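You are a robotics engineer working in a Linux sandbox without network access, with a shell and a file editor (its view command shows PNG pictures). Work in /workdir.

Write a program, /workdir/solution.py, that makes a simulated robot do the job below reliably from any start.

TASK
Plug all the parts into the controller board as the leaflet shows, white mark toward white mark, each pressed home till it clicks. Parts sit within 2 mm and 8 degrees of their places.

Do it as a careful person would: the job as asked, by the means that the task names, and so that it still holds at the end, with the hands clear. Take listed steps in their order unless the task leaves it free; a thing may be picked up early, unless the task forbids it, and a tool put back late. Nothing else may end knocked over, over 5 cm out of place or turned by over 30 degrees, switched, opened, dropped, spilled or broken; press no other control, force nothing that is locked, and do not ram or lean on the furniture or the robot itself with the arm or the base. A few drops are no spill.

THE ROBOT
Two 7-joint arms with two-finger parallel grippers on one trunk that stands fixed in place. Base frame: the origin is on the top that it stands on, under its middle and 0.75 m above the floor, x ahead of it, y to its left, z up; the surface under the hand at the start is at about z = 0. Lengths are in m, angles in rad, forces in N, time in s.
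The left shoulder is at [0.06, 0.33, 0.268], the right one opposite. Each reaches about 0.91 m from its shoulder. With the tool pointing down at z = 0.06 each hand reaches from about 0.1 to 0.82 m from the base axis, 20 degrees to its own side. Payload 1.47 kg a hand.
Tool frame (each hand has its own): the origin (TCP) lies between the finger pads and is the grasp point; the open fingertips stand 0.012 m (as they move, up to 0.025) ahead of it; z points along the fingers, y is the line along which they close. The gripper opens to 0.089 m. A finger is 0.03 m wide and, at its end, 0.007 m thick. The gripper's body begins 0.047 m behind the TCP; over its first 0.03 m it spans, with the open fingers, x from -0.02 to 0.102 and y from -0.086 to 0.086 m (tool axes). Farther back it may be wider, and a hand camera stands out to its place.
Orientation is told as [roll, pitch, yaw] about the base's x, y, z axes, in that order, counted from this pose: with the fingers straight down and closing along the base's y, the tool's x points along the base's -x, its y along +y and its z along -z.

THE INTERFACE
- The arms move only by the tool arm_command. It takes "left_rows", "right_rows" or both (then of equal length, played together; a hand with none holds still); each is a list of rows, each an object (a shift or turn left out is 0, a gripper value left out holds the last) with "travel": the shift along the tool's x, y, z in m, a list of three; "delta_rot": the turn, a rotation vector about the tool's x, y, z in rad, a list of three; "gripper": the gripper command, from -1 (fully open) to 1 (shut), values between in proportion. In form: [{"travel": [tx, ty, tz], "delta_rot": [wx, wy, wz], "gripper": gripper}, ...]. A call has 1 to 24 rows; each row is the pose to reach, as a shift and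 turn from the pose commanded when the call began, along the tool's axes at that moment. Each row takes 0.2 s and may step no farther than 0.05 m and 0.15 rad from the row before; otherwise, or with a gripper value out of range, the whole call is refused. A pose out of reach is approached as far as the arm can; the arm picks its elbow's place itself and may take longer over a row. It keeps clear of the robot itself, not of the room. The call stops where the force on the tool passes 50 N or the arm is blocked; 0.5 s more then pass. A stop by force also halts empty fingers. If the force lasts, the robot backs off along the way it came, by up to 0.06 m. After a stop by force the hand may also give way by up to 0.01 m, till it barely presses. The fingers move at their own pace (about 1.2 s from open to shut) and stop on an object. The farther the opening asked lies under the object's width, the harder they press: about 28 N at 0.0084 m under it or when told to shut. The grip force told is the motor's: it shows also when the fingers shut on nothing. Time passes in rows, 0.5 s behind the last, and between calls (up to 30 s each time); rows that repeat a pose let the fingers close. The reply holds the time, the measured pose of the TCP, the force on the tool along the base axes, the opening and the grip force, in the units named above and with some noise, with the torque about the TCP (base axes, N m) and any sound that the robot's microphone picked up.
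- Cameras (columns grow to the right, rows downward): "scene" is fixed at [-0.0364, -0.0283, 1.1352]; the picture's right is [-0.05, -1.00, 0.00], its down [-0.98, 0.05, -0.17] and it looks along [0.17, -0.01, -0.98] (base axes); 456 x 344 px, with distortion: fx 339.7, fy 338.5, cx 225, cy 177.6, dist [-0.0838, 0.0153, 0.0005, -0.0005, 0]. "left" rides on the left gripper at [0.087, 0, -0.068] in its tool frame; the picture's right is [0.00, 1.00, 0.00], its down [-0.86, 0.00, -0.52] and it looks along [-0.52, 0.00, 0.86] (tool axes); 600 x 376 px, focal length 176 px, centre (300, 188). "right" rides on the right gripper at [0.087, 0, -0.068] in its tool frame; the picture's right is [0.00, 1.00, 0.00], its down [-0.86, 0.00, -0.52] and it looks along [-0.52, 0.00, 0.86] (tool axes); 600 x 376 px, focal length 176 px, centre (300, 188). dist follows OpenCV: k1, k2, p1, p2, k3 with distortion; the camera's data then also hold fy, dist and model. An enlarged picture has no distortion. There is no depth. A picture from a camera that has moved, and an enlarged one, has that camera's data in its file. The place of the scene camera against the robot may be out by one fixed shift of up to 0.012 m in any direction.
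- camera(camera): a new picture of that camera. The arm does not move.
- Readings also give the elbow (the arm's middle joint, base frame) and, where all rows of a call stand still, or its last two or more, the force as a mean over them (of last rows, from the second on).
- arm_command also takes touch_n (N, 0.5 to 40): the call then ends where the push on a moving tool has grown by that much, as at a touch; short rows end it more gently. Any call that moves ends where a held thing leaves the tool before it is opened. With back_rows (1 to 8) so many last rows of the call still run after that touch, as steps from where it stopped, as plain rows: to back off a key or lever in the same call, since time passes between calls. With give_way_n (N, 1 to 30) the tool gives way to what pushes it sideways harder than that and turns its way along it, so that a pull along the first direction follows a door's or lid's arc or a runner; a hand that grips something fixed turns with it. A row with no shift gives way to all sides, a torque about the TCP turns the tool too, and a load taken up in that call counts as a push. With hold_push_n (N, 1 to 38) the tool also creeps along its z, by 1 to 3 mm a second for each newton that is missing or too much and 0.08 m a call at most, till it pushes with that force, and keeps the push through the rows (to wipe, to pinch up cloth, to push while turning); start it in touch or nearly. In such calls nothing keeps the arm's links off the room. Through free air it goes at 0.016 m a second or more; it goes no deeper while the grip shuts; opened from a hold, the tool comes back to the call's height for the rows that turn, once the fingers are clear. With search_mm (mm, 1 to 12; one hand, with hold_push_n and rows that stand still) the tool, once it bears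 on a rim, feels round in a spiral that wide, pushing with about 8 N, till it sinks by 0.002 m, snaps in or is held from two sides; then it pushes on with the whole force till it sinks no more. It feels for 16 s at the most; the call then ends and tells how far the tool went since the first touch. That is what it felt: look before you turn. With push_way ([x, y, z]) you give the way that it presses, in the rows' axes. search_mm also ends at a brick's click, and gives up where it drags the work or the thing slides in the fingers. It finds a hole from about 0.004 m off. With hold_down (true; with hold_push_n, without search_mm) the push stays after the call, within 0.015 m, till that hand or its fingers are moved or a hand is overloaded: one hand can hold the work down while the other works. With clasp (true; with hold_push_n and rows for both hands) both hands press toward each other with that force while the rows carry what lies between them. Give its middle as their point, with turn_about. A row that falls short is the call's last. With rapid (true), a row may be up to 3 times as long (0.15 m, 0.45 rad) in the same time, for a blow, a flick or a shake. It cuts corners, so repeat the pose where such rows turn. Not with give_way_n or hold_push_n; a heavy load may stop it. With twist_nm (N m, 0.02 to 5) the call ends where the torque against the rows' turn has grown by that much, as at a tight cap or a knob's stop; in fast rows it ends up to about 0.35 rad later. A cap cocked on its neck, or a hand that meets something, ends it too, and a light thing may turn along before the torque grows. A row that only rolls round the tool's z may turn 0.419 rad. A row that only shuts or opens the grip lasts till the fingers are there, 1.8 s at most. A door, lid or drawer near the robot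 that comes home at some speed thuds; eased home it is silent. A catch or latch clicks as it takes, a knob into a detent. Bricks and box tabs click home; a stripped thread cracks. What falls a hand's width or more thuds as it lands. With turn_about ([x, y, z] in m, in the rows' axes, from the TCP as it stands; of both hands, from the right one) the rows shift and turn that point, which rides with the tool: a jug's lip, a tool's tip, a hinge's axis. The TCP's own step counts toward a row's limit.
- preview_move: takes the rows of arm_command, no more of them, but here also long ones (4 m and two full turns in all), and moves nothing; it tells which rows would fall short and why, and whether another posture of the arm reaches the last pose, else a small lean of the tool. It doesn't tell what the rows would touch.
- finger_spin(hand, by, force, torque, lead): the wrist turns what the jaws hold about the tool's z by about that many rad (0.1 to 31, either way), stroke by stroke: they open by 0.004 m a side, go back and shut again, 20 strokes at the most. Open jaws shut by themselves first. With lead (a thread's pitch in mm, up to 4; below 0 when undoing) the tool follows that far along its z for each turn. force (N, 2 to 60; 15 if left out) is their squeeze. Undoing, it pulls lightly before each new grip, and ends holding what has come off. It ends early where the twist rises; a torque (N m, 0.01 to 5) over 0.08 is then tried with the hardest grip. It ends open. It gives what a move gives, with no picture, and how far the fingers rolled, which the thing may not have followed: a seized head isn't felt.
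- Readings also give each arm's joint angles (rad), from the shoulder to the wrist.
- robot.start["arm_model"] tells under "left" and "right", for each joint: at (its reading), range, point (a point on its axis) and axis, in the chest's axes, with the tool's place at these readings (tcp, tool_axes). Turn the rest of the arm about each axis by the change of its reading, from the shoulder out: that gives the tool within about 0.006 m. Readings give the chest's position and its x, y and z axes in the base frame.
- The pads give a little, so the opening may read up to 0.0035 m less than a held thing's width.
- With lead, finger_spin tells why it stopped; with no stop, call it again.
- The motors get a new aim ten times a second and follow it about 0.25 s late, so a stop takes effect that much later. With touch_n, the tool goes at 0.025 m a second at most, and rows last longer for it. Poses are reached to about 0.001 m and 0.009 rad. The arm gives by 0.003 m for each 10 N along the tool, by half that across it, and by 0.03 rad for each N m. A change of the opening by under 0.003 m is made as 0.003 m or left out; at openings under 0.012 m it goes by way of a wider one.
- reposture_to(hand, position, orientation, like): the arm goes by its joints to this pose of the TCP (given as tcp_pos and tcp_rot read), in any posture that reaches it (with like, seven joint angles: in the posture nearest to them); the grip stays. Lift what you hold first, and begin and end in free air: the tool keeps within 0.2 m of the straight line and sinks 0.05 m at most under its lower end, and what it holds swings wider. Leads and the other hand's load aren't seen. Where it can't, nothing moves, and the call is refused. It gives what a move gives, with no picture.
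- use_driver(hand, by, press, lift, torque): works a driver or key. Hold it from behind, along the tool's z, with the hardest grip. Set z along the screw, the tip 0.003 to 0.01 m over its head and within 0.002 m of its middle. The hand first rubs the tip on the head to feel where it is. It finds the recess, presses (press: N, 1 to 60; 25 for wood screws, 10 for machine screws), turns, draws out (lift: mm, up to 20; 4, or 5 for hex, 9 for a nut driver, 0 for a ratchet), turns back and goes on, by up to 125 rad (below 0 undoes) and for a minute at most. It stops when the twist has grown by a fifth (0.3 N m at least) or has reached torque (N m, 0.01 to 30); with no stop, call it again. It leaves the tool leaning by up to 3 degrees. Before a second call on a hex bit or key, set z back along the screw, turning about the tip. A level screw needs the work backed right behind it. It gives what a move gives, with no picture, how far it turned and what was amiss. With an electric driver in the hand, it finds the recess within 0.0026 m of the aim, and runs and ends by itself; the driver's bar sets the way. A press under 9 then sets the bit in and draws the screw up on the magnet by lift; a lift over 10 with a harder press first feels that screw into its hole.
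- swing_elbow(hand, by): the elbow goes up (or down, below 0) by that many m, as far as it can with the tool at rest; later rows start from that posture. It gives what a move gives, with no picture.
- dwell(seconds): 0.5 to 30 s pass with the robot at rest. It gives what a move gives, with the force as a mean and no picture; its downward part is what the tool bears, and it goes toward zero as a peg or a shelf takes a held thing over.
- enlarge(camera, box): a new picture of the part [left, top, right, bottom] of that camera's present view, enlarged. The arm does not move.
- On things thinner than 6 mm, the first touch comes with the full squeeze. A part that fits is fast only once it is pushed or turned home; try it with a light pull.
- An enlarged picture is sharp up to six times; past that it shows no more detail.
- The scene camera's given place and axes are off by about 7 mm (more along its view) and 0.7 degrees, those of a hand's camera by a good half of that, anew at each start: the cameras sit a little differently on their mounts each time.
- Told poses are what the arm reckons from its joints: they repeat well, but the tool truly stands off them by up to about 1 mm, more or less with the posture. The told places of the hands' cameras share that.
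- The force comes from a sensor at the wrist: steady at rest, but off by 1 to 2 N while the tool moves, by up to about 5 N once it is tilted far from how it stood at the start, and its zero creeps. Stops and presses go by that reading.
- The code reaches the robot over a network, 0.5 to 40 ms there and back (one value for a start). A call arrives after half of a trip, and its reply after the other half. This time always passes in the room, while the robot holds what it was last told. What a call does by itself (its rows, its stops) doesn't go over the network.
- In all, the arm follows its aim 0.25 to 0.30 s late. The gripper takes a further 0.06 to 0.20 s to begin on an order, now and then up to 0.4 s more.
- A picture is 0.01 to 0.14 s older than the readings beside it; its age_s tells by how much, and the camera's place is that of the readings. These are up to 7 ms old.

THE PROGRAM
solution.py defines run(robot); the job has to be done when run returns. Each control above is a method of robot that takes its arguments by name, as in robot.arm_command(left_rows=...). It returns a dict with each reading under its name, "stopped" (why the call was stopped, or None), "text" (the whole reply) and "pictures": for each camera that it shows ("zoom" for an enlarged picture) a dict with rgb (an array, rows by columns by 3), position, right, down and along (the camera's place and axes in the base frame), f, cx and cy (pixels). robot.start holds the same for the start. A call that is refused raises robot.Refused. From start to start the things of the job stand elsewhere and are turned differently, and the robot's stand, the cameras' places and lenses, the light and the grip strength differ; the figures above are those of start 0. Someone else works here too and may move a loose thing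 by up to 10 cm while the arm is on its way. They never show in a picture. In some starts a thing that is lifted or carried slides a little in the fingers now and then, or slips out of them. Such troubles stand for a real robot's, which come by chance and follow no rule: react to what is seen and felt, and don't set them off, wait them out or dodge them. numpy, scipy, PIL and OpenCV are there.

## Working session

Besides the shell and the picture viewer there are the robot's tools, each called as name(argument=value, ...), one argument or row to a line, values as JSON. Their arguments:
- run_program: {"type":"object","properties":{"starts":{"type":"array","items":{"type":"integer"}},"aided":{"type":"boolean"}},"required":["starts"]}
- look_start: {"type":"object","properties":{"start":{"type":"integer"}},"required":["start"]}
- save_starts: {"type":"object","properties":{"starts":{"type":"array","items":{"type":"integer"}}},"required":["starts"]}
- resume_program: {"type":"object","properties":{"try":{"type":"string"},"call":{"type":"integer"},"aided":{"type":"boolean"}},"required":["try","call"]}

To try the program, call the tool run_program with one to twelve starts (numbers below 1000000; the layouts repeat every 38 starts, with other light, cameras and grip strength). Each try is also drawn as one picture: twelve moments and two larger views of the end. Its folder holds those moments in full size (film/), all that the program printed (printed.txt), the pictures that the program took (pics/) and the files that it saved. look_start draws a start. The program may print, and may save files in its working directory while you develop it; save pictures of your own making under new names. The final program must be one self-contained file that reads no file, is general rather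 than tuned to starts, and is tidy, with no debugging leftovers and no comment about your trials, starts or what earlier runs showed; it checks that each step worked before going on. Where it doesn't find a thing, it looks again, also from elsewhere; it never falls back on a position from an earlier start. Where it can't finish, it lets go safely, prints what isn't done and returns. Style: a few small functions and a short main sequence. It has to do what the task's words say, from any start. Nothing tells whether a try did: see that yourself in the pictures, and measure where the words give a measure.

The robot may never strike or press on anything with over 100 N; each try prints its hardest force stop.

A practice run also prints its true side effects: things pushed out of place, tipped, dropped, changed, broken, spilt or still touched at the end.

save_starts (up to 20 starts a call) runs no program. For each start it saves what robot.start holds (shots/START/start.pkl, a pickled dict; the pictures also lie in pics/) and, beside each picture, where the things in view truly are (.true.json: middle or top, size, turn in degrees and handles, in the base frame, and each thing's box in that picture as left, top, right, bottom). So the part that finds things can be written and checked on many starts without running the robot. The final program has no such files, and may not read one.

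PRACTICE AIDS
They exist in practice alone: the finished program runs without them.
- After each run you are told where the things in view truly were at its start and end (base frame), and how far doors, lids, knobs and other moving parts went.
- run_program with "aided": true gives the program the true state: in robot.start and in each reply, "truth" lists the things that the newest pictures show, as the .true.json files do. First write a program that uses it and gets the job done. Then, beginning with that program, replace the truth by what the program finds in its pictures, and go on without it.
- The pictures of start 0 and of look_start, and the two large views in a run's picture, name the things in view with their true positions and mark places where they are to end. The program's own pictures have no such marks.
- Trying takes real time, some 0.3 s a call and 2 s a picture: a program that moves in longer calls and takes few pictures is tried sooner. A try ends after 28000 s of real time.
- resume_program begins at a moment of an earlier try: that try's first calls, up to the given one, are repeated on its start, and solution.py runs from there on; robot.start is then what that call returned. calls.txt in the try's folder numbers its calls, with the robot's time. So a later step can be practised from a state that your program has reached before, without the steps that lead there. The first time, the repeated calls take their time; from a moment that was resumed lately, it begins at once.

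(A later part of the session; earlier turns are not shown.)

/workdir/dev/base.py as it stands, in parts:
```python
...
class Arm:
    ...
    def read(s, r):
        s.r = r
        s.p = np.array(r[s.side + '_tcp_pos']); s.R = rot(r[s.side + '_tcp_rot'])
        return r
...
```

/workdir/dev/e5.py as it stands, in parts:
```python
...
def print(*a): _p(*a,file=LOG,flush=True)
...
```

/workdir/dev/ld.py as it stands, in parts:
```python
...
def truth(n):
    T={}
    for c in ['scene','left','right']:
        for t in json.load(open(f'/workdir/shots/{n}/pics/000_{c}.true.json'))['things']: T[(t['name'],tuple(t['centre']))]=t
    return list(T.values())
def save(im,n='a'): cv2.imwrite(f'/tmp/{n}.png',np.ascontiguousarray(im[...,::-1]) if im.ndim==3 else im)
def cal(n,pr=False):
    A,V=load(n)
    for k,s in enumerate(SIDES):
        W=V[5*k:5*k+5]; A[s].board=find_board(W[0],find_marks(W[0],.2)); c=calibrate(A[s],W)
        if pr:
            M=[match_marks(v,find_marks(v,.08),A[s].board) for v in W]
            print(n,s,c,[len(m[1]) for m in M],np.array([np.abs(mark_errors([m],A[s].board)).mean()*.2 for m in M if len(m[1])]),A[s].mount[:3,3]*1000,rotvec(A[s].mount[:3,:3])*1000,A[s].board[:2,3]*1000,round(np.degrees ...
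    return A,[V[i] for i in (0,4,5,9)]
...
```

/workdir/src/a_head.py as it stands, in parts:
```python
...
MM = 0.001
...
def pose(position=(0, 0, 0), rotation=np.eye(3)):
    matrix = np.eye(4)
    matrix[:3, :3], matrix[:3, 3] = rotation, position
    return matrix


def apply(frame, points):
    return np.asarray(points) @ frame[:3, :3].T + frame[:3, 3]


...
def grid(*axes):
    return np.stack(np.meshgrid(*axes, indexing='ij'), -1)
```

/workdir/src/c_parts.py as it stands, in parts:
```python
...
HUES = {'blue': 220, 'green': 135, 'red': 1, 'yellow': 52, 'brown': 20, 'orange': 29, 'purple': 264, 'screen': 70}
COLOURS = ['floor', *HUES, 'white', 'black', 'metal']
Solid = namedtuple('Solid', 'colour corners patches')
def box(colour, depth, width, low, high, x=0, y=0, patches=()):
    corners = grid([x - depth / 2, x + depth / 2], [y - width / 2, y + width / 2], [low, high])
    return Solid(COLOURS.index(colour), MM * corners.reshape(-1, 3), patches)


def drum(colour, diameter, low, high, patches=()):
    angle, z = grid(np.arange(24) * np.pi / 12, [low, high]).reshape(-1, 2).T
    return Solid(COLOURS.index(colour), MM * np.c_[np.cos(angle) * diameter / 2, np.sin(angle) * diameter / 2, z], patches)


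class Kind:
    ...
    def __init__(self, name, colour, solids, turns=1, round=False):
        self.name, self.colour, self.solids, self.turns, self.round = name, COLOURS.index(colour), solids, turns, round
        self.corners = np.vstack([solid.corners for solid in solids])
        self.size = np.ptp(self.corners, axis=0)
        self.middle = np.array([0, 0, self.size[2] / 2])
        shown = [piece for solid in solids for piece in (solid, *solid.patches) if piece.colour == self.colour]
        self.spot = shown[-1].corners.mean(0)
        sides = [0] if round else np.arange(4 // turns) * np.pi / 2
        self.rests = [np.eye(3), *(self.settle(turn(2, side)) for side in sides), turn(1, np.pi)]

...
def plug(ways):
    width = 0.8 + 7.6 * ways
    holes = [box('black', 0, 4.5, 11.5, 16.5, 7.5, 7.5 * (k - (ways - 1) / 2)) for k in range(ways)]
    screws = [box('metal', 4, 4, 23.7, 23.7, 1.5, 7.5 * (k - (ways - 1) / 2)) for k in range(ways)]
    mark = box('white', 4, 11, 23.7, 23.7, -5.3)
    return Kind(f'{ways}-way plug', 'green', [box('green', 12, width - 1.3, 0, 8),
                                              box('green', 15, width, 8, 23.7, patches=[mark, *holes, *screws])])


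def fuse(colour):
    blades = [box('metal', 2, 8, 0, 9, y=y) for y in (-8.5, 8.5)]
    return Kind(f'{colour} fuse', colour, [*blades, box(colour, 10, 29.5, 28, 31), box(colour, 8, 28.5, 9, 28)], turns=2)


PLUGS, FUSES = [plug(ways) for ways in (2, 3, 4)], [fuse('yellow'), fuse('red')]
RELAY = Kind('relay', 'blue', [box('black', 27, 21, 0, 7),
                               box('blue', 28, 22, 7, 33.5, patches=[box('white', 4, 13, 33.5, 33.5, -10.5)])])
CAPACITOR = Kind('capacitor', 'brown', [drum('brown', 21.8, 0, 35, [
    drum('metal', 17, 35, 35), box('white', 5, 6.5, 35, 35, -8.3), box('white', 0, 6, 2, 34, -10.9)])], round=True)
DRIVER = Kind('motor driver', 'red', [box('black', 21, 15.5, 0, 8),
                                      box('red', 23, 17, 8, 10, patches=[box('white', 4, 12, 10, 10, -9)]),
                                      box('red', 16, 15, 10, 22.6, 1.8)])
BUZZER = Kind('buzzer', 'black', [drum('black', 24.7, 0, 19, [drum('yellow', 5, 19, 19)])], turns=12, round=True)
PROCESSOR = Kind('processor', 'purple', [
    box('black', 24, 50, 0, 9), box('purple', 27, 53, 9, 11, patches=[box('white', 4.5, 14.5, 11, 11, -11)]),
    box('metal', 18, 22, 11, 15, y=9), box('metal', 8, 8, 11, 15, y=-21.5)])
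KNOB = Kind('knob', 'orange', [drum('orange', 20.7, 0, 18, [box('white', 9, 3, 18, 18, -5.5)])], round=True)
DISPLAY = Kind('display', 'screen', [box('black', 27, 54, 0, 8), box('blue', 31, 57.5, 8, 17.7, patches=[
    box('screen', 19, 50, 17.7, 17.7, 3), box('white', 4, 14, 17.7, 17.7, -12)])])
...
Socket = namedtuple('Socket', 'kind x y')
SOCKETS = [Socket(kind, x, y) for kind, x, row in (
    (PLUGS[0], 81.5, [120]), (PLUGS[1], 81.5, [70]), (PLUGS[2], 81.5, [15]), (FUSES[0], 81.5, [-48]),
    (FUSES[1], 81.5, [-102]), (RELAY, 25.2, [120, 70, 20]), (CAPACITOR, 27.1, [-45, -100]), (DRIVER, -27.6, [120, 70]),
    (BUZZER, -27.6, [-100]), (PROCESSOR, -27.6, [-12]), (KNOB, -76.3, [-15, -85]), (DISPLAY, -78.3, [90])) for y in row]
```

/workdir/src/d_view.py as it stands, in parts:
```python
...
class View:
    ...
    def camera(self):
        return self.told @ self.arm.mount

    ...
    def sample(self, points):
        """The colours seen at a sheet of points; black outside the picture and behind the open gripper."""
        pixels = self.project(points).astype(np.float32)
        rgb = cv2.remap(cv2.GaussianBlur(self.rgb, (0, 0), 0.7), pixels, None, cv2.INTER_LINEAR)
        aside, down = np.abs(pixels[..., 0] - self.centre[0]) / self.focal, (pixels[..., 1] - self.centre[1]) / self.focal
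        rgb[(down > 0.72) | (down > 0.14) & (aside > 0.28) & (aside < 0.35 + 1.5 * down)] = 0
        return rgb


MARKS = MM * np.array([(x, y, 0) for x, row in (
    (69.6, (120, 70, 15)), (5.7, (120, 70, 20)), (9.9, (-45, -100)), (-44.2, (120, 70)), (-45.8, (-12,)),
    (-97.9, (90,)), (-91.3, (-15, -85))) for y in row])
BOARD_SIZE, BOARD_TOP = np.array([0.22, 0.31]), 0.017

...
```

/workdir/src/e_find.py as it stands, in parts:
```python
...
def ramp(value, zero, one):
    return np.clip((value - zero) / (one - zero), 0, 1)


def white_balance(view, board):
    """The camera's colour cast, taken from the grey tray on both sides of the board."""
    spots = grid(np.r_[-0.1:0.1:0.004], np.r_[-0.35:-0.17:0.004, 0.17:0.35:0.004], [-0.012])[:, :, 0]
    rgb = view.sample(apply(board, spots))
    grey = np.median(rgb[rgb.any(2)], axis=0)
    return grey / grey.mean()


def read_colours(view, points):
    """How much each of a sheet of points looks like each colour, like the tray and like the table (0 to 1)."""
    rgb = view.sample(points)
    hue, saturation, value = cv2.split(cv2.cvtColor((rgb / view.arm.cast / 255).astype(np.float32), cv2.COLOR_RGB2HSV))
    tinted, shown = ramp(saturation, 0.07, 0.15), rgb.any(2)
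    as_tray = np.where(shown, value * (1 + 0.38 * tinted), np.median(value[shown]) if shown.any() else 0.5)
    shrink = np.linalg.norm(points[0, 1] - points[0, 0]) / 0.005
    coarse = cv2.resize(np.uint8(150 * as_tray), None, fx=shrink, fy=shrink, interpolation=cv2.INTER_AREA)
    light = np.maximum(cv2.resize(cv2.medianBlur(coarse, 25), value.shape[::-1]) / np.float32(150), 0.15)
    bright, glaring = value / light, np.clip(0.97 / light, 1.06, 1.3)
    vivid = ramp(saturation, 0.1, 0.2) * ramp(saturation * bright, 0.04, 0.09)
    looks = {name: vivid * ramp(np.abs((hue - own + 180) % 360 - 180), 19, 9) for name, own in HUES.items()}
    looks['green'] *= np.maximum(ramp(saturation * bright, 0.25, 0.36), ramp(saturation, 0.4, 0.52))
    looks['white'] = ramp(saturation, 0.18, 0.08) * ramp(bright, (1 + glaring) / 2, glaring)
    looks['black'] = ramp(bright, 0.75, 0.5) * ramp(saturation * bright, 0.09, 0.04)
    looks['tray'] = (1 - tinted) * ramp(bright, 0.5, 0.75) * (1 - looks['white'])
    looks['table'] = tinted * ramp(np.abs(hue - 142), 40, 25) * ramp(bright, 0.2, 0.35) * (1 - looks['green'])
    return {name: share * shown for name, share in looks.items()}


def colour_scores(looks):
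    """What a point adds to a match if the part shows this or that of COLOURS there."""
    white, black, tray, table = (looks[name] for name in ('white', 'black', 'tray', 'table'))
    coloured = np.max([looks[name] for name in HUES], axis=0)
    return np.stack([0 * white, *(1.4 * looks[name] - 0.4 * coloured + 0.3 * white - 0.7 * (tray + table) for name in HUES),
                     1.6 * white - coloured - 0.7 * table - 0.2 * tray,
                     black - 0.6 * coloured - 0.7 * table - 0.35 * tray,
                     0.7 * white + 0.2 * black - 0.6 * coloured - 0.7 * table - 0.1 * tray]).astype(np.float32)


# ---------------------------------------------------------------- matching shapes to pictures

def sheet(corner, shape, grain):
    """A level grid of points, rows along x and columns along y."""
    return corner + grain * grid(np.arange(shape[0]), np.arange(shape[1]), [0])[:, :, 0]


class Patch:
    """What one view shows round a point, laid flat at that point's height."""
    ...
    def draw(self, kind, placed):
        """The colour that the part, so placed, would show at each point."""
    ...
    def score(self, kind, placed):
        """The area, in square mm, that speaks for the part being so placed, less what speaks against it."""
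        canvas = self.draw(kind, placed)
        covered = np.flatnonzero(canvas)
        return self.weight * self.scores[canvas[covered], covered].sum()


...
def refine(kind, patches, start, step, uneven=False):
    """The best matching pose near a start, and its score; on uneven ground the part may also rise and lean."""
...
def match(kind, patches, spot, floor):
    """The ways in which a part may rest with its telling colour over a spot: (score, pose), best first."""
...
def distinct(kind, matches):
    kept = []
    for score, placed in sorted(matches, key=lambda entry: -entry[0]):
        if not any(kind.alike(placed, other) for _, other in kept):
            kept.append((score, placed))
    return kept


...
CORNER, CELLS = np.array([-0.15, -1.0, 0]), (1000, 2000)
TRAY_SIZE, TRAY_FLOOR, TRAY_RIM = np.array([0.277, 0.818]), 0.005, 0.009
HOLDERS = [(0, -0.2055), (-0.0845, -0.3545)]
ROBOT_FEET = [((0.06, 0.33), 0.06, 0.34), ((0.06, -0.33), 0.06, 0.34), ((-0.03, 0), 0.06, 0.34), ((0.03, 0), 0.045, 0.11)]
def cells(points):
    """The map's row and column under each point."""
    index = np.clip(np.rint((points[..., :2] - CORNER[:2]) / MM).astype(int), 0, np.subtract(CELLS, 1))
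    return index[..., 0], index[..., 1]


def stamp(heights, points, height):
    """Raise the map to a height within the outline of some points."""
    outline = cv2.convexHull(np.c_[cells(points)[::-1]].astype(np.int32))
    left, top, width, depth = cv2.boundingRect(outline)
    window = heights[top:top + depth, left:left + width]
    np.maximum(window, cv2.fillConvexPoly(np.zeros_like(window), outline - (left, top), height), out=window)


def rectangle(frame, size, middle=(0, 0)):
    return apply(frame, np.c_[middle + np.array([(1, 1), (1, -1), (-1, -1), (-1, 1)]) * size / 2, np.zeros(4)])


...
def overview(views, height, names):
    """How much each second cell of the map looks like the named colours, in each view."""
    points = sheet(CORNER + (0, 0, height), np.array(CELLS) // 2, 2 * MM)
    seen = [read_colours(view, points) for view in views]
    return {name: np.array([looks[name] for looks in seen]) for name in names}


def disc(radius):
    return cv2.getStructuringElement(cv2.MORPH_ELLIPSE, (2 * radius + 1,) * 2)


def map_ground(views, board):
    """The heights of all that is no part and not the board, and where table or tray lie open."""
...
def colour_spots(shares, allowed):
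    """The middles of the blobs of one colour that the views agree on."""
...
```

```bash
cd /workdir && python3 - <<'E'
import re
s=open('src/d_view.py').read()
a=s.index('MARKS ='); b=s.index('BOARD_SIZE')
s=s[:a]+'''MARKS = MM * np.array([(x, y, 0) for x, row in (
    (70.1, (110, 60, 5)), (6.2, (110, 60, 10)), (10.4, (-55, -110)), (-43.7, (110, 60)), (-45.3, (-22,)),
    (-97.4, (80,)), (-90.8, (-25, -95))) for y in row])
'''+s[b:]
s=s.replace("(down > 0.14) & (aside > 0.28) & (aside < 0.35 + 1.5 * down)","(down > 0.12) & (aside > 0.26) & (aside < 0.38 + down)")
open('src/d_view.py','w').write(s)
s=open('src/c_parts.py').read()
a=s.index('SOCKETS =')
s=s[:a]+'''SOCKETS = [Socket(kind, x, y) for kind, x, row in (
    (PLUGS[0], 82, [110]), (PLUGS[1], 82, [60]), (PLUGS[2], 82, [5]), (FUSES[0], 82, [-58]), (FUSES[1], 82, [-112]),
    (RELAY, 25.7, [110, 60, 10]), (CAPACITOR, 27.6, [-55, -110]), (DRIVER, -27.1, [110, 60]), (BUZZER, -27.1, [-110]),
    (PROCESSOR, -27.1, [-22]), (KNOB, -75.8, [-25, -95]), (DISPLAY, -77.8, [80])) for y in row]


'''
open('src/c_parts.py','w').write(s)
s=open('src/e_find.py').read()
s=s.replace("[0.277, 0.818]","[0.277, 0.84]").replace("HOLDERS = [(0, -0.2055), (-0.0845, -0.3545)]","HOLDERS = [(0, -0.2155), (-0.0845, -0.3645)]")
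s+='''class Part:
    """A part as last seen; its margin tells by how much that pose matched better than any other."""

    def __init__(self, kind, placed, margin):
        self.kind, self.pose, self.margin = kind, placed, margin

    def middle(self):
        return apply(self.pose, self.kind.middle)

    def corners(self):
        return apply(self.pose, self.kind.corners)


class Bench:
    """The map of what stands on the table, with the board and the parts as last seen."""

    def __init__(self, views, board):
        self.ground, self.level = map_ground(views, board)
        self.board, self.loose, self.seated = board, [], {}

    def heights(self, without=None, parts=True):
        heights = self.ground.copy()
        stamp(heights, rectangle(self.board, BOARD_SIZE), BOARD_TOP)
        for kind, x, y in SOCKETS:
            size, top = ((0.017, 0.017), 0.036) if kind is KNOB else (kind.size[:2] + 0.005, 0.028 if kind in FUSES else 0.025)
            stamp(heights, rectangle(self.board, size, (x * MM, y * MM)), top)
        for part in [*self.loose, *self.seated.values()] if parts else []:
            if part is not without:
                stamp(heights, part.corners(), part.corners()[:, 2].max())
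        return heights

    def floor(self, point):
        """The height of the ground round a point, and whether it is uneven there."""
        around = self.heights(parts=False)[cells(sheet(point - (0.016, 0.016, 0), (17, 17), 2 * MM))]
        return min(np.percentile(around, 40), 0.025), np.ptp(around) > MM

    def identify(self, kind, patches, spot):
        """The part of this kind that the patches show best near a spot, and its score."""
        floor, uneven = self.floor(spot)
        matches = match(kind, patches, spot, floor)
        if uneven and len(patches) > 1:
            matches = distinct(kind, matches + [refine(kind, patches, placed, 2, True) for _, placed in matches[:3]])
        return matches[0][0], Part(kind, matches[0][1], matches[0][0] - matches[1][0])

    def missing(self):
        kinds = [socket.kind for socket in SOCKETS]
        for part in [*self.loose, *self.seated.values()]:
            kinds.remove(part.kind)
        return kinds

    def seek(self, views):
        """Add those of the missing parts that the views show."""
        allowed = np.float32(self.level)
        allowed[self.heights() > 0.0165] = 0
        allowed[np.isclose(self.ground, 0.017)] = 1
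        kinds, found = list(dict.fromkeys(self.missing())), []
        shares = overview(views, 0.015, {COLOURS[kind.colour] for kind in kinds})
        for name, share in shares.items():
            for spot in colour_spots(share, allowed > 0):
                nearest = sorted(views, key=lambda view: np.linalg.norm(view.camera()[:3, 3] - spot))[:3]
                patches = [Patch(view, spot, 0.7 * MM) for view in nearest]
                found += [self.identify(kind, patches, spot) for kind in kinds if COLOURS[kind.colour] == name]
        taken = [*self.loose, *self.seated.values()]
        for score, part in sorted(found, key=lambda entry: -entry[0]):
            free = all(np.linalg.norm((part.middle() - other.middle())[:2]) > 0.024 for other in taken)
            if free and score > 0.3 * part.kind.area:
                taken.append(part)
                if part.kind in self.missing():
                    self.loose.append(part)
        return found


'''
open('src/e_find.py','w').write(s)
s=open('src/c_parts.py').read()
s=s.replace("        self.middle = np.array([0, 0, self.size[2] / 2])\n","        self.middle, self.area = np.array([0, 0, self.size[2] / 2]), (self.size / MM).prod() ** (2 / 3)\n")
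open('src/c_parts.py','w').write(s)
E
cat >> dev/ld.py <<'E'
NAMES={'plug-in relay':RELAY,'smoothing capacitor':CAPACITOR,'two-way terminal plug':PLUGS[0],'three-way terminal plug':PLUGS[1],'four-way terminal plug':PLUGS[2],'yellow plug-in fuse':FUSES[0],'red plug-in fuse':FUSES[1],'motor driver module':DRIVER,'processor module':PROCESSOR,'plug-in buzzer':BUZZER,'display module':DISPLAY,'orange pointer knob':KNOB}
def desc(p):
    T=p.pose; up=T[2,2]>.7; d=T[:3,0] if up else T[:3,2]
    return f"{p.kind.name[:9]:9} {(p.middle()*1e3).round(1)} tilt {np.degrees(np.arccos(np.clip(T[2,2],-1,1))):.0f} dir {np.degrees(np.arctan2(d[1],d[0])):.0f} up {'xyz'[np.abs(T[2,:3]).argmax()]} m {p.margin:.0f}"
def overlay(v,p,r=.04,g=.0004):
    m=p.middle(); P=Patch(v,m,g,r); im=v.sample(sheet(P.corner,P.shape,g)).copy(); c=P.draw(p.kind,p.pose).reshape(P.shape)
    e=(c!=np.roll(c,1,0))|(c!=np.roll(c,1,1)); im[e]=(255,0,255); return im[::-1,::-1]
E
cat > /tmp/t.py <<'E'
exec(open('dev/ld.py').read())
D={}
for n in map(int,sys.argv[1:]):
    A,V=cal(n); B=A['right'].board
    for a in A.values(): a.cast=white_balance([v for v in V if v.arm is a][0],B)
    t=time.time(); b=Bench(V,B); f=b.seek(V); print('START',n,round(time.time()-t),len(f),[k.name for k in b.missing()])
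    T=[t for t in truth(n) if t['name'] in NAMES]; o=[]
    for s,p in sorted(f,key=lambda e:-e[0]):
        t=min(T,key=lambda t:np.linalg.norm(t['centre']-p.middle())); e=(p.middle()-t['centre'])*1e3
        if p in b.loose:
            bad=NAMES[t['name']] is not p.kind or np.linalg.norm(e)>2.5 or p.margin<25 or s/p.kind.area<.6 or t['tilt'] not in (0,88,90,94)
            if bad or len(sys.argv)==2: print(' ',desc(p),f'q {s/p.kind.area:.2f}','|',(e.round(1),t['yaw'],t['tilt']) if np.linalg.norm(e)<20 else '')
            o.append(overlay(min(V,key=lambda v:np.linalg.norm(v.camera()[:3,3]-p.middle())),p,.035))
    print('  best others',[round(s/p.kind.area,2) for s,p in f if all(np.linalg.norm(p.middle()-q.middle())>.03 for q in b.loose)])
    o+=[0*o[0]]*(18-len(o)); D[n]=np.vstack([np.hstack(o[:9]),np.hstack(o[9:])])
    pickle.dump((b.ground,b.level,b.board,[(list(NAMES.values()).index(p.kind),p.pose) for p in b.loose]),open(f'/tmp/bench{n}.pkl','wb'))
save(np.vstack(list(D.values())[:3])); 
if len(D)>3: save(np.vstack(list(D.values())[3:]),'b')
E
python3 /tmp/t.py 1
```

```text
START 1 14 51 []
  display   [240.7 212.8  13.8] tilt 0 dir 79 up z m 509 q 1.65 | (array([ 0.7, -1.2, -0.2]), -11.0, 0)
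  relay     [ 432.7 -290.4   16. ] tilt 90 dir -114 up y m 288 q 1.43 | (array([ 0.7,  0.6, -0. ]), 66.0, 90)
  relay     [303.7 205.9  16. ] tilt 90 dir -93 up y m 158 q 1.19 | (array([ 0.7, -1.1, -0. ]), 87.0, 90)
  relay     [370.4 222.2  16. ] tilt 90 dir 6 up y m 73 q 1.10 | (array([-0.6, -1.8, -0. ]), -173.0, 90)
  capacitor [ 396.6 -177.6   15.9] tilt 90 dir 107 up x m 64 q 1.12 | (array([-0.4,  0.4, -0.1]), -163.0, 90)
  red fuse  [ 172.2 -313.5    5. ] tilt 86 dir 1 up x m 73 q 1.55 | (array([ 0.2, -0.5,  0. ]), 92.0, 88)
  processor [  96.  -143.3    7.5] tilt 0 dir -86 up z m 347 q 0.86 | (array([-0. , -0.3, -0.5]), -176.0, 0)
  capacitor [ 142.  -450.1   10.9] tilt 90 dir 142 up x m 2 q 0.98 | 
  4-way plu [ 436.2 -418.7    6.5] tilt 99 dir -96 up x m 40 q 1.26 | (array([ 0.2, -0.7, -1.5]), 174.0, 90)
  yellow fu [ 443.1 -163.9    9.3] tilt 87 dir 74 up x m 109 q 1.35 | (array([ 0.1, -0.9, -0.7]), 164.0, 88)
  motor dri [211.6 378.6  13. ] tilt 89 dir 137 up y m 88 q 1.23 | (array([ 0.6, -1.4,  0. ]), 136.0, 94)
  knob      [ 133.8 -252.     9. ] tilt 180 dir 14 up z m 34 q 1.22 | (array([0.8, 0. , 0. ]), -82.0, 0)
  knob      [379.5 407.1  14. ] tilt 180 dir 5 up z m 7 q 1.18 | (array([ 0.5, -1.9, -0. ]), -106.0, 0)
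  motor dri [171.7 338.9   8.4] tilt 94 dir -109 up y m 101 q 1.01 | (array([ 0.7, -1.1,  0.4]), -109.0, 94)
  3-way plu [282.9 302.3  16.8] tilt 180 dir -90 up z m 40 q 1.04 | (array([ 0.9, -3.7,  3.8]), 95.0, 90)
  buzzer    [ 403.8 -353.6   17.3] tilt 90 dir -82 up x m 10 q 0.71 | (array([-0.2,  2.4,  2.3]), 94.0, 0)
  2-way plu [381.1 315.6  12.5] tilt 90 dir 34 up x m 5 q 0.86 | (array([ 0.1, -1.4, -0.5]), -54.0, 90)
  best others [np.float64(0.18), np.float64(0.17), np.float64(0.17), np.float64(0.17), np.float64(0.17), np.float64(0.17), np.float64(0.2), np.float64(0.15), np.float64(0.08), np.float64(-0.0), np.float64(-0.15)]
```

View /tmp/a.png

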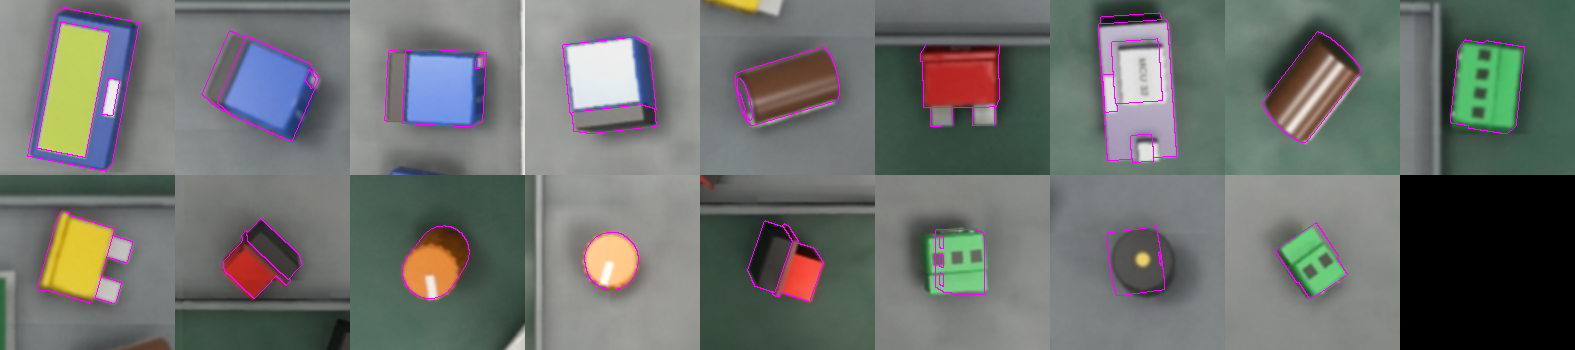

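```bash
cd /workdir && python3 - <<'E'
s=open('src/c_parts.py').read()
s=s.replace("COLOURS = ['floor', *HUES, 'white', 'black', 'metal']","COLOURS = ['floor', *HUES, 'black', 'metal', 'mark', 'hole']")
s=s.replace("box('white'","box('mark'").replace("box('black', 0, 4.5","box('hole', 0, 4.5").replace("drum('yellow', 5","drum('mark', 5")
s=s.replace("drum('orange', 20.7, 0, 18, [box('mark', 9, 3, 18, 18, -5.5)])","drum('orange', 20.7, 0, 18, [box('mark', 9, 3, 18, 18, -5.6)])")
s=s.replace("box(colour, 8, 28.5, 9, 28)","box(colour, 8, 27.5, 9, 28)")
s=s.replace("    box('metal', 18, 22, 11, 15, y=9), box('metal', 8, 8, 11, 15, y=-21.5)])","    box('metal', 18, 22, 11, 14, y=7.5), box('metal', 8, 8, 11, 14.5, y=-22.5)])")
open('src/c_parts.py','w').write(s)
s=open('src/e_find.py').read()
a=s.index('def read_colours'); b=s.index('# ---------------------------------------------------------------- matching')
s=s[:a]+'''def read_colours(view, points):
    """How much each of a sheet of points looks like each colour, like the tray and like the table (0 to 1)."""
    rgb, grain = (view.sample(points) / view.arm.cast / 255).astype(np.float32), points[1, 0, 0] - points[0, 0, 0]
    hue, saturation, value = cv2.split(cv2.cvtColor(rgb, cv2.COLOR_RGB2HSV))
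    tinted, shown = ramp(saturation, 0.07, 0.15), value > 0
    as_tray = np.where(shown, value * (1 + 0.38 * tinted), np.median(value[shown]) if shown.any() else 0.5)
    coarse = cv2.resize(np.uint8(150 * as_tray), None, fx=grain / 0.005, fy=grain / 0.005, interpolation=cv2.INTER_AREA)
    light = np.maximum(cv2.resize(cv2.medianBlur(coarse, 25), value.shape[::-1]) / np.float32(150), 0.15)
    bright, glaring = value / light, np.clip(0.97 / light, 1.06, 1.3)
    vivid = ramp(saturation, 0.1, 0.2) * ramp(saturation * bright, 0.04, 0.09)
    looks = {name: vivid * ramp(np.abs((hue - own + 180) % 360 - 180), 19, 9) for name, own in HUES.items()}
    looks['green'] *= np.maximum(ramp(saturation * bright, 0.25, 0.36), ramp(saturation, 0.4, 0.52))
    looks['white'] = ramp(saturation, 0.18, 0.08) * ramp(bright, (1 + glaring) / 2, glaring)
    looks['black'] = ramp(bright, 0.75, 0.5) * ramp(saturation * bright, 0.09, 0.04)
    looks['tray'] = (1 - tinted) * ramp(bright, 0.5, 0.75) * (1 - looks['white'])
    looks['table'] = tinted * ramp(np.abs(hue - 142), 40, 25) * ramp(bright, 0.2, 0.35) * (1 - looks['green'])
    grey, kernel = rgb.mean(2) / light, disc(int(0.004 / grain))
    looks['mark'] = ramp(cv2.morphologyEx(grey, cv2.MORPH_TOPHAT, kernel), 0.05, 0.25)
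    looks['hole'] = ramp(cv2.morphologyEx(grey, cv2.MORPH_BLACKHAT, kernel), 0.05, 0.25)
    return {name: share * shown for name, share in looks.items()}


def colour_scores(looks):
    """What a point adds to a match if the part shows this or that of COLOURS there."""
    white, black, tray, table = (looks[name] for name in ('white', 'black', 'tray', 'table'))
    coloured, plain = np.max([looks[name] for name in HUES], axis=0), 0.3 * white - 0.7 * (tray + table)
    return np.stack([0 * white, *(1.4 * looks[name] - 0.4 * coloured + plain for name in HUES),
                     black - 0.6 * coloured - 0.7 * table - 0.35 * tray,
                     0.7 * white + 0.2 * black - 0.6 * coloured - 0.7 * table - 0.1 * tray,
                     *(coloured + plain + 2.6 * looks[name] - 0.8 for name in ('mark', 'hole'))]).astype(np.float32)


'''+s[b:]
s=s.replace('''def disc(radius):
    return cv2.getStructuringElement(cv2.MORPH_ELLIPSE, (2 * radius + 1,) * 2)


''','').replace('def white_balance','''def disc(radius):
    return cv2.getStructuringElement(cv2.MORPH_ELLIPSE, (2 * radius + 1,) * 2)


def white_balance''')
s=s.replace("return self.weight * self.scores[canvas[covered], covered].sum()","return self.weight * self.scores[canvas[covered], covered].sum() - 30 * (placed[2, 2] < -0.7)")
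a=s.index('    def floor(self'); b=s.index('    def missing')
s=s[:a]+'''    def ground_under(self, kind, placed):
        """The heights under the middle nine tenths of a part."""
        spots = kind.middle + 0.45 * kind.size * grid(*[np.linspace(-1, 1, 15)] * 3).reshape(-1, 3)
        return self.heights(parts=False)[cells(apply(placed, spots))]

    def identify(self, kind, patches, spot):
        """The part of this kind that the patches show best near a spot, and its score."""
        floor = min(np.percentile(self.ground_under(kind, pose(spot)), 30), 0.025)
        matches = match(kind, patches, spot, floor)
        if len(patches) > 1 and np.abs(self.ground_under(kind, matches[0][1]) - floor).max() > MM:
            matches = distinct(kind, matches + [refine(kind, patches, placed, 2, True) for _, placed in matches[:4]])
        return matches[0][0], Part(kind, matches[0][1], matches[0][0] - matches[1][0])

'''+s[b:]
open('src/e_find.py','w').write(s)
E
sed -i 's/\[round(s\/p.kind.area,2) for s,p in f if all(np.linalg.norm(p.middle()-q.middle())>.03 for q in b.loose)\]/np.sort([s\/p.kind.area for s,p in f if all(np.linalg.norm(p.middle()-q.middle())>.03 for q in b.loose)])[-3:]/' /tmp/t.py; cp /tmp/t.py dev/t_seek.py; (python3 dev/t_seek.py 1 7 10 19 28 30)
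```

```text
START 1 14 51 []
  capacitor [ 142.4 -450.6   10.9] tilt 90 dir -37 up x m 1 q 0.97 | 
  buzzer    [ 403.8 -353.5   17.3] tilt 90 dir -82 up x m 17 q 0.71 | (array([-0.2,  2.5,  2.3]), 94.0, 0)
  2-way plu [380.8 315.7  13. ] tilt 90 dir 34 up y m 8 q 0.90 | (array([-0.2, -1.3, -0. ]), -54.0, 90)
  best others [0.15 0.15 0.21]
START 7 16 53 ['capacitor']
  display   [ 158.6 -110.5    8.8] tilt 0 dir 129 up z m 477 q 1.26 | (array([-0.4,  1.5, -1.2]), 39.0, 7)
  yellow fu [ 460.8 -336.4   18.7] tilt 5 dir 1 up z m 71 q 1.06 | (array([-0.2,  1.6, -2.3]), 91.0, 0)
  3-way plu [331.3 278.    7.5] tilt 90 dir -37 up x m 19 q 1.09 | (array([-1.7,  2. , -0.5]), 143.0, 90)
  knob      [  78.4 -542.3    9. ] tilt 0 dir 159 up z m 13 q 1.10 | (array([1.4, 1.7, 0. ]), 71.0, 0)
  knob      [443.5 212.4  14. ] tilt 0 dir -94 up z m 18 q 1.09 | 
  relay     [ 507.2 -111.3   11. ] tilt 90 dir 162 up y m 47 q 0.49 | (array([-0.8,  2.7,  0. ]), -18.0, 90)
  2-way plu [397.3 261.1   7.5] tilt 90 dir -45 up x m 1 q 0.52 | (array([-2.7,  3.1, -0.5]), -111.0, 90)
  buzzer    [ 306.2 -450.    17.3] tilt 90 dir -101 up x m 18 q 0.30 | (array([2.2, 9. , 2.3]), 46.0, 0)
  best others [0.2  0.2  0.73]
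START 10 14 51 []
  display   [161.7 166.6   8.8] tilt 0 dir 40 up z m 496 q 1.32 | 
  relay     [445.5 401.5  16. ] tilt 90 dir 103 up y m 271 q 1.43 | (array([ 0.5, -2.5, -0. ]), -77.0, 90)
  capacitor [ 331.1 -118.1   15.9] tilt 90 dir 24 up x m 2 q 1.09 | (array([ 1.1, -0.1, -0.1]), 113.0, 90)
  3-way plu [241.7 580.8  12.5] tilt 90 dir 116 up x m 13 q 1.13 | (array([-0.3, -1.2, -0.5]), -61.0, 90)
  processor [150.7  51.7   7.2] tilt 0 dir -47 up z m 179 q 0.60 | (array([ 0.7, -0.3, -0.7]), -138.0, 0)
  knob      [381.5 568.6  14. ] tilt 0 dir -65 up z m 24 q 0.99 | (array([-0.5, -2.4, -0. ]), -115.0, 0)
  red fuse  [ 142.5 -174.8   14.1] tilt 87 dir -38 up y m 85 q 0.83 | (array([5.5, 7.2, 9.1]), 46.0, 88)
  knob      [682.5 586.1  10.4] tilt 90 dir 86 up x m 11 q 0.68 | 
  2-way plu [382.4 469.9  13. ] tilt 90 dir -122 up y m 1 q 0.82 | (array([-0.6, -2.1, -0. ]), -37.0, 90)
  best others [0.59 0.64 0.64]
START 19 16 56 ['2-way plug']
  capacitor [ 249.7 -280.5   15.9] tilt 90 dir 162 up x m 23 q 1.16 | (array([-0.3, -0.5, -0.1]), -109.0, 90)
  yellow fu [ 435.9 -134.9    5.9] tilt 91 dir 5 up x m 96 q 1.56 | (array([-1.1,  0.1, -1.1]), 95.0, 96)
  capacitor [ 246.2 -464.2   15.9] tilt 90 dir 115 up x m 24 q 0.99 | (array([-0.8,  0.8, -0.1]), -156.0, 90)
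  knob      [ 187.6 -393.8   14. ] tilt 0 dir -152 up z m 57 q 1.31 | 
  3-way plu [122.9 226.2   7.5] tilt 90 dir -97 up x m 5 q 1.02 | (array([ 0.9,  1.2, -0.5]), 79.0, 90)
  red fuse  [ 174.8 -464.5    9.3] tilt 87 dir 177 up x m 68 q 0.93 | 
  buzzer    [ 310.5 -456.3   17.3] tilt 90 dir -103 up x m 3 q 0.35 | (array([1.5, 7.7, 2.3]), -55.0, 0)
  best others [0.46 0.82 1.  ]
START 28 14 50 []
  red fuse  [ 207.3 -521.7   10.3] tilt 89 dir -21 up x m 84 q 1.54 | (array([ 1.3,  0.3, -0.7]), 68.0, 93)
  knob      [ 119.7 -496.3    9. ] tilt 0 dir -95 up z m 12 q 1.07 | 
  relay     [ 498.2 -111.8   11. ] tilt 90 dir -34 up y m 86 q 0.54 | (array([-0.8,  2.2,  0. ]), 146.0, 90)
  processor [ 233.1 -411.    12.2] tilt 0 dir -175 up z m 147 q 0.48 | (array([ 1.1, -0. , -0.8]), -83.0, 0)
  2-way plu [372.4 129.5  13. ] tilt 90 dir 21 up y m 1 q 1.05 | (array([-0.6,  0.5, -0. ]), 110.0, 90)
  best others [0.02 0.14 0.17]
START 30 16 53 []
  relay     [425.9  14.9  16. ] tilt 90 dir -43 up y m 171 q 1.38 | (array([-2.1,  1.9, -0. ]), 137.0, 90)
  capacitor [ 302.7 -549.9   15.9] tilt 90 dir -169 up x m 16 q 1.16 | (array([-0.3,  1.1, -0.1]), -79.0, 90)
  yellow fu [ 487.5 -218.8    6.6] tilt 88 dir 33 up x m 61 q 1.34 | (array([-0.5,  1.2, -2.4]), 122.0, 103)
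  knob      [397.4 139.5  14. ] tilt 0 dir 8 up z m 62 q 1.21 | 
  3-way plu [208.8 121.9  10.9] tilt 79 dir -176 up x m 16 q 1.06 | (array([-0.2,  0.9, -2.1]), 98.0, 90)
  red fuse  [ 218.6 -570.5   19.1] tilt 87 dir 1 up y m 8 q 0.70 | (array([0.6, 9.5, 9.1]), 88.0, 88)
  2-way plu [447.4 108.6  13. ] tilt 90 dir 81 up y m 10 q 0.94 | (array([-0.6,  0.6, -0. ]), -9.0, 90)
  best others [0.1  0.21 0.23]
```

```bash
cd /workdir && python3 -c "
import cv2,numpy as np
cv2.imwrite('/tmp/c.png',np.vstack([cv2.imread('/tmp/a.png')[350:],cv2.imread('/tmp/b.png')[:700]]))"
```

```text
(no output)
```

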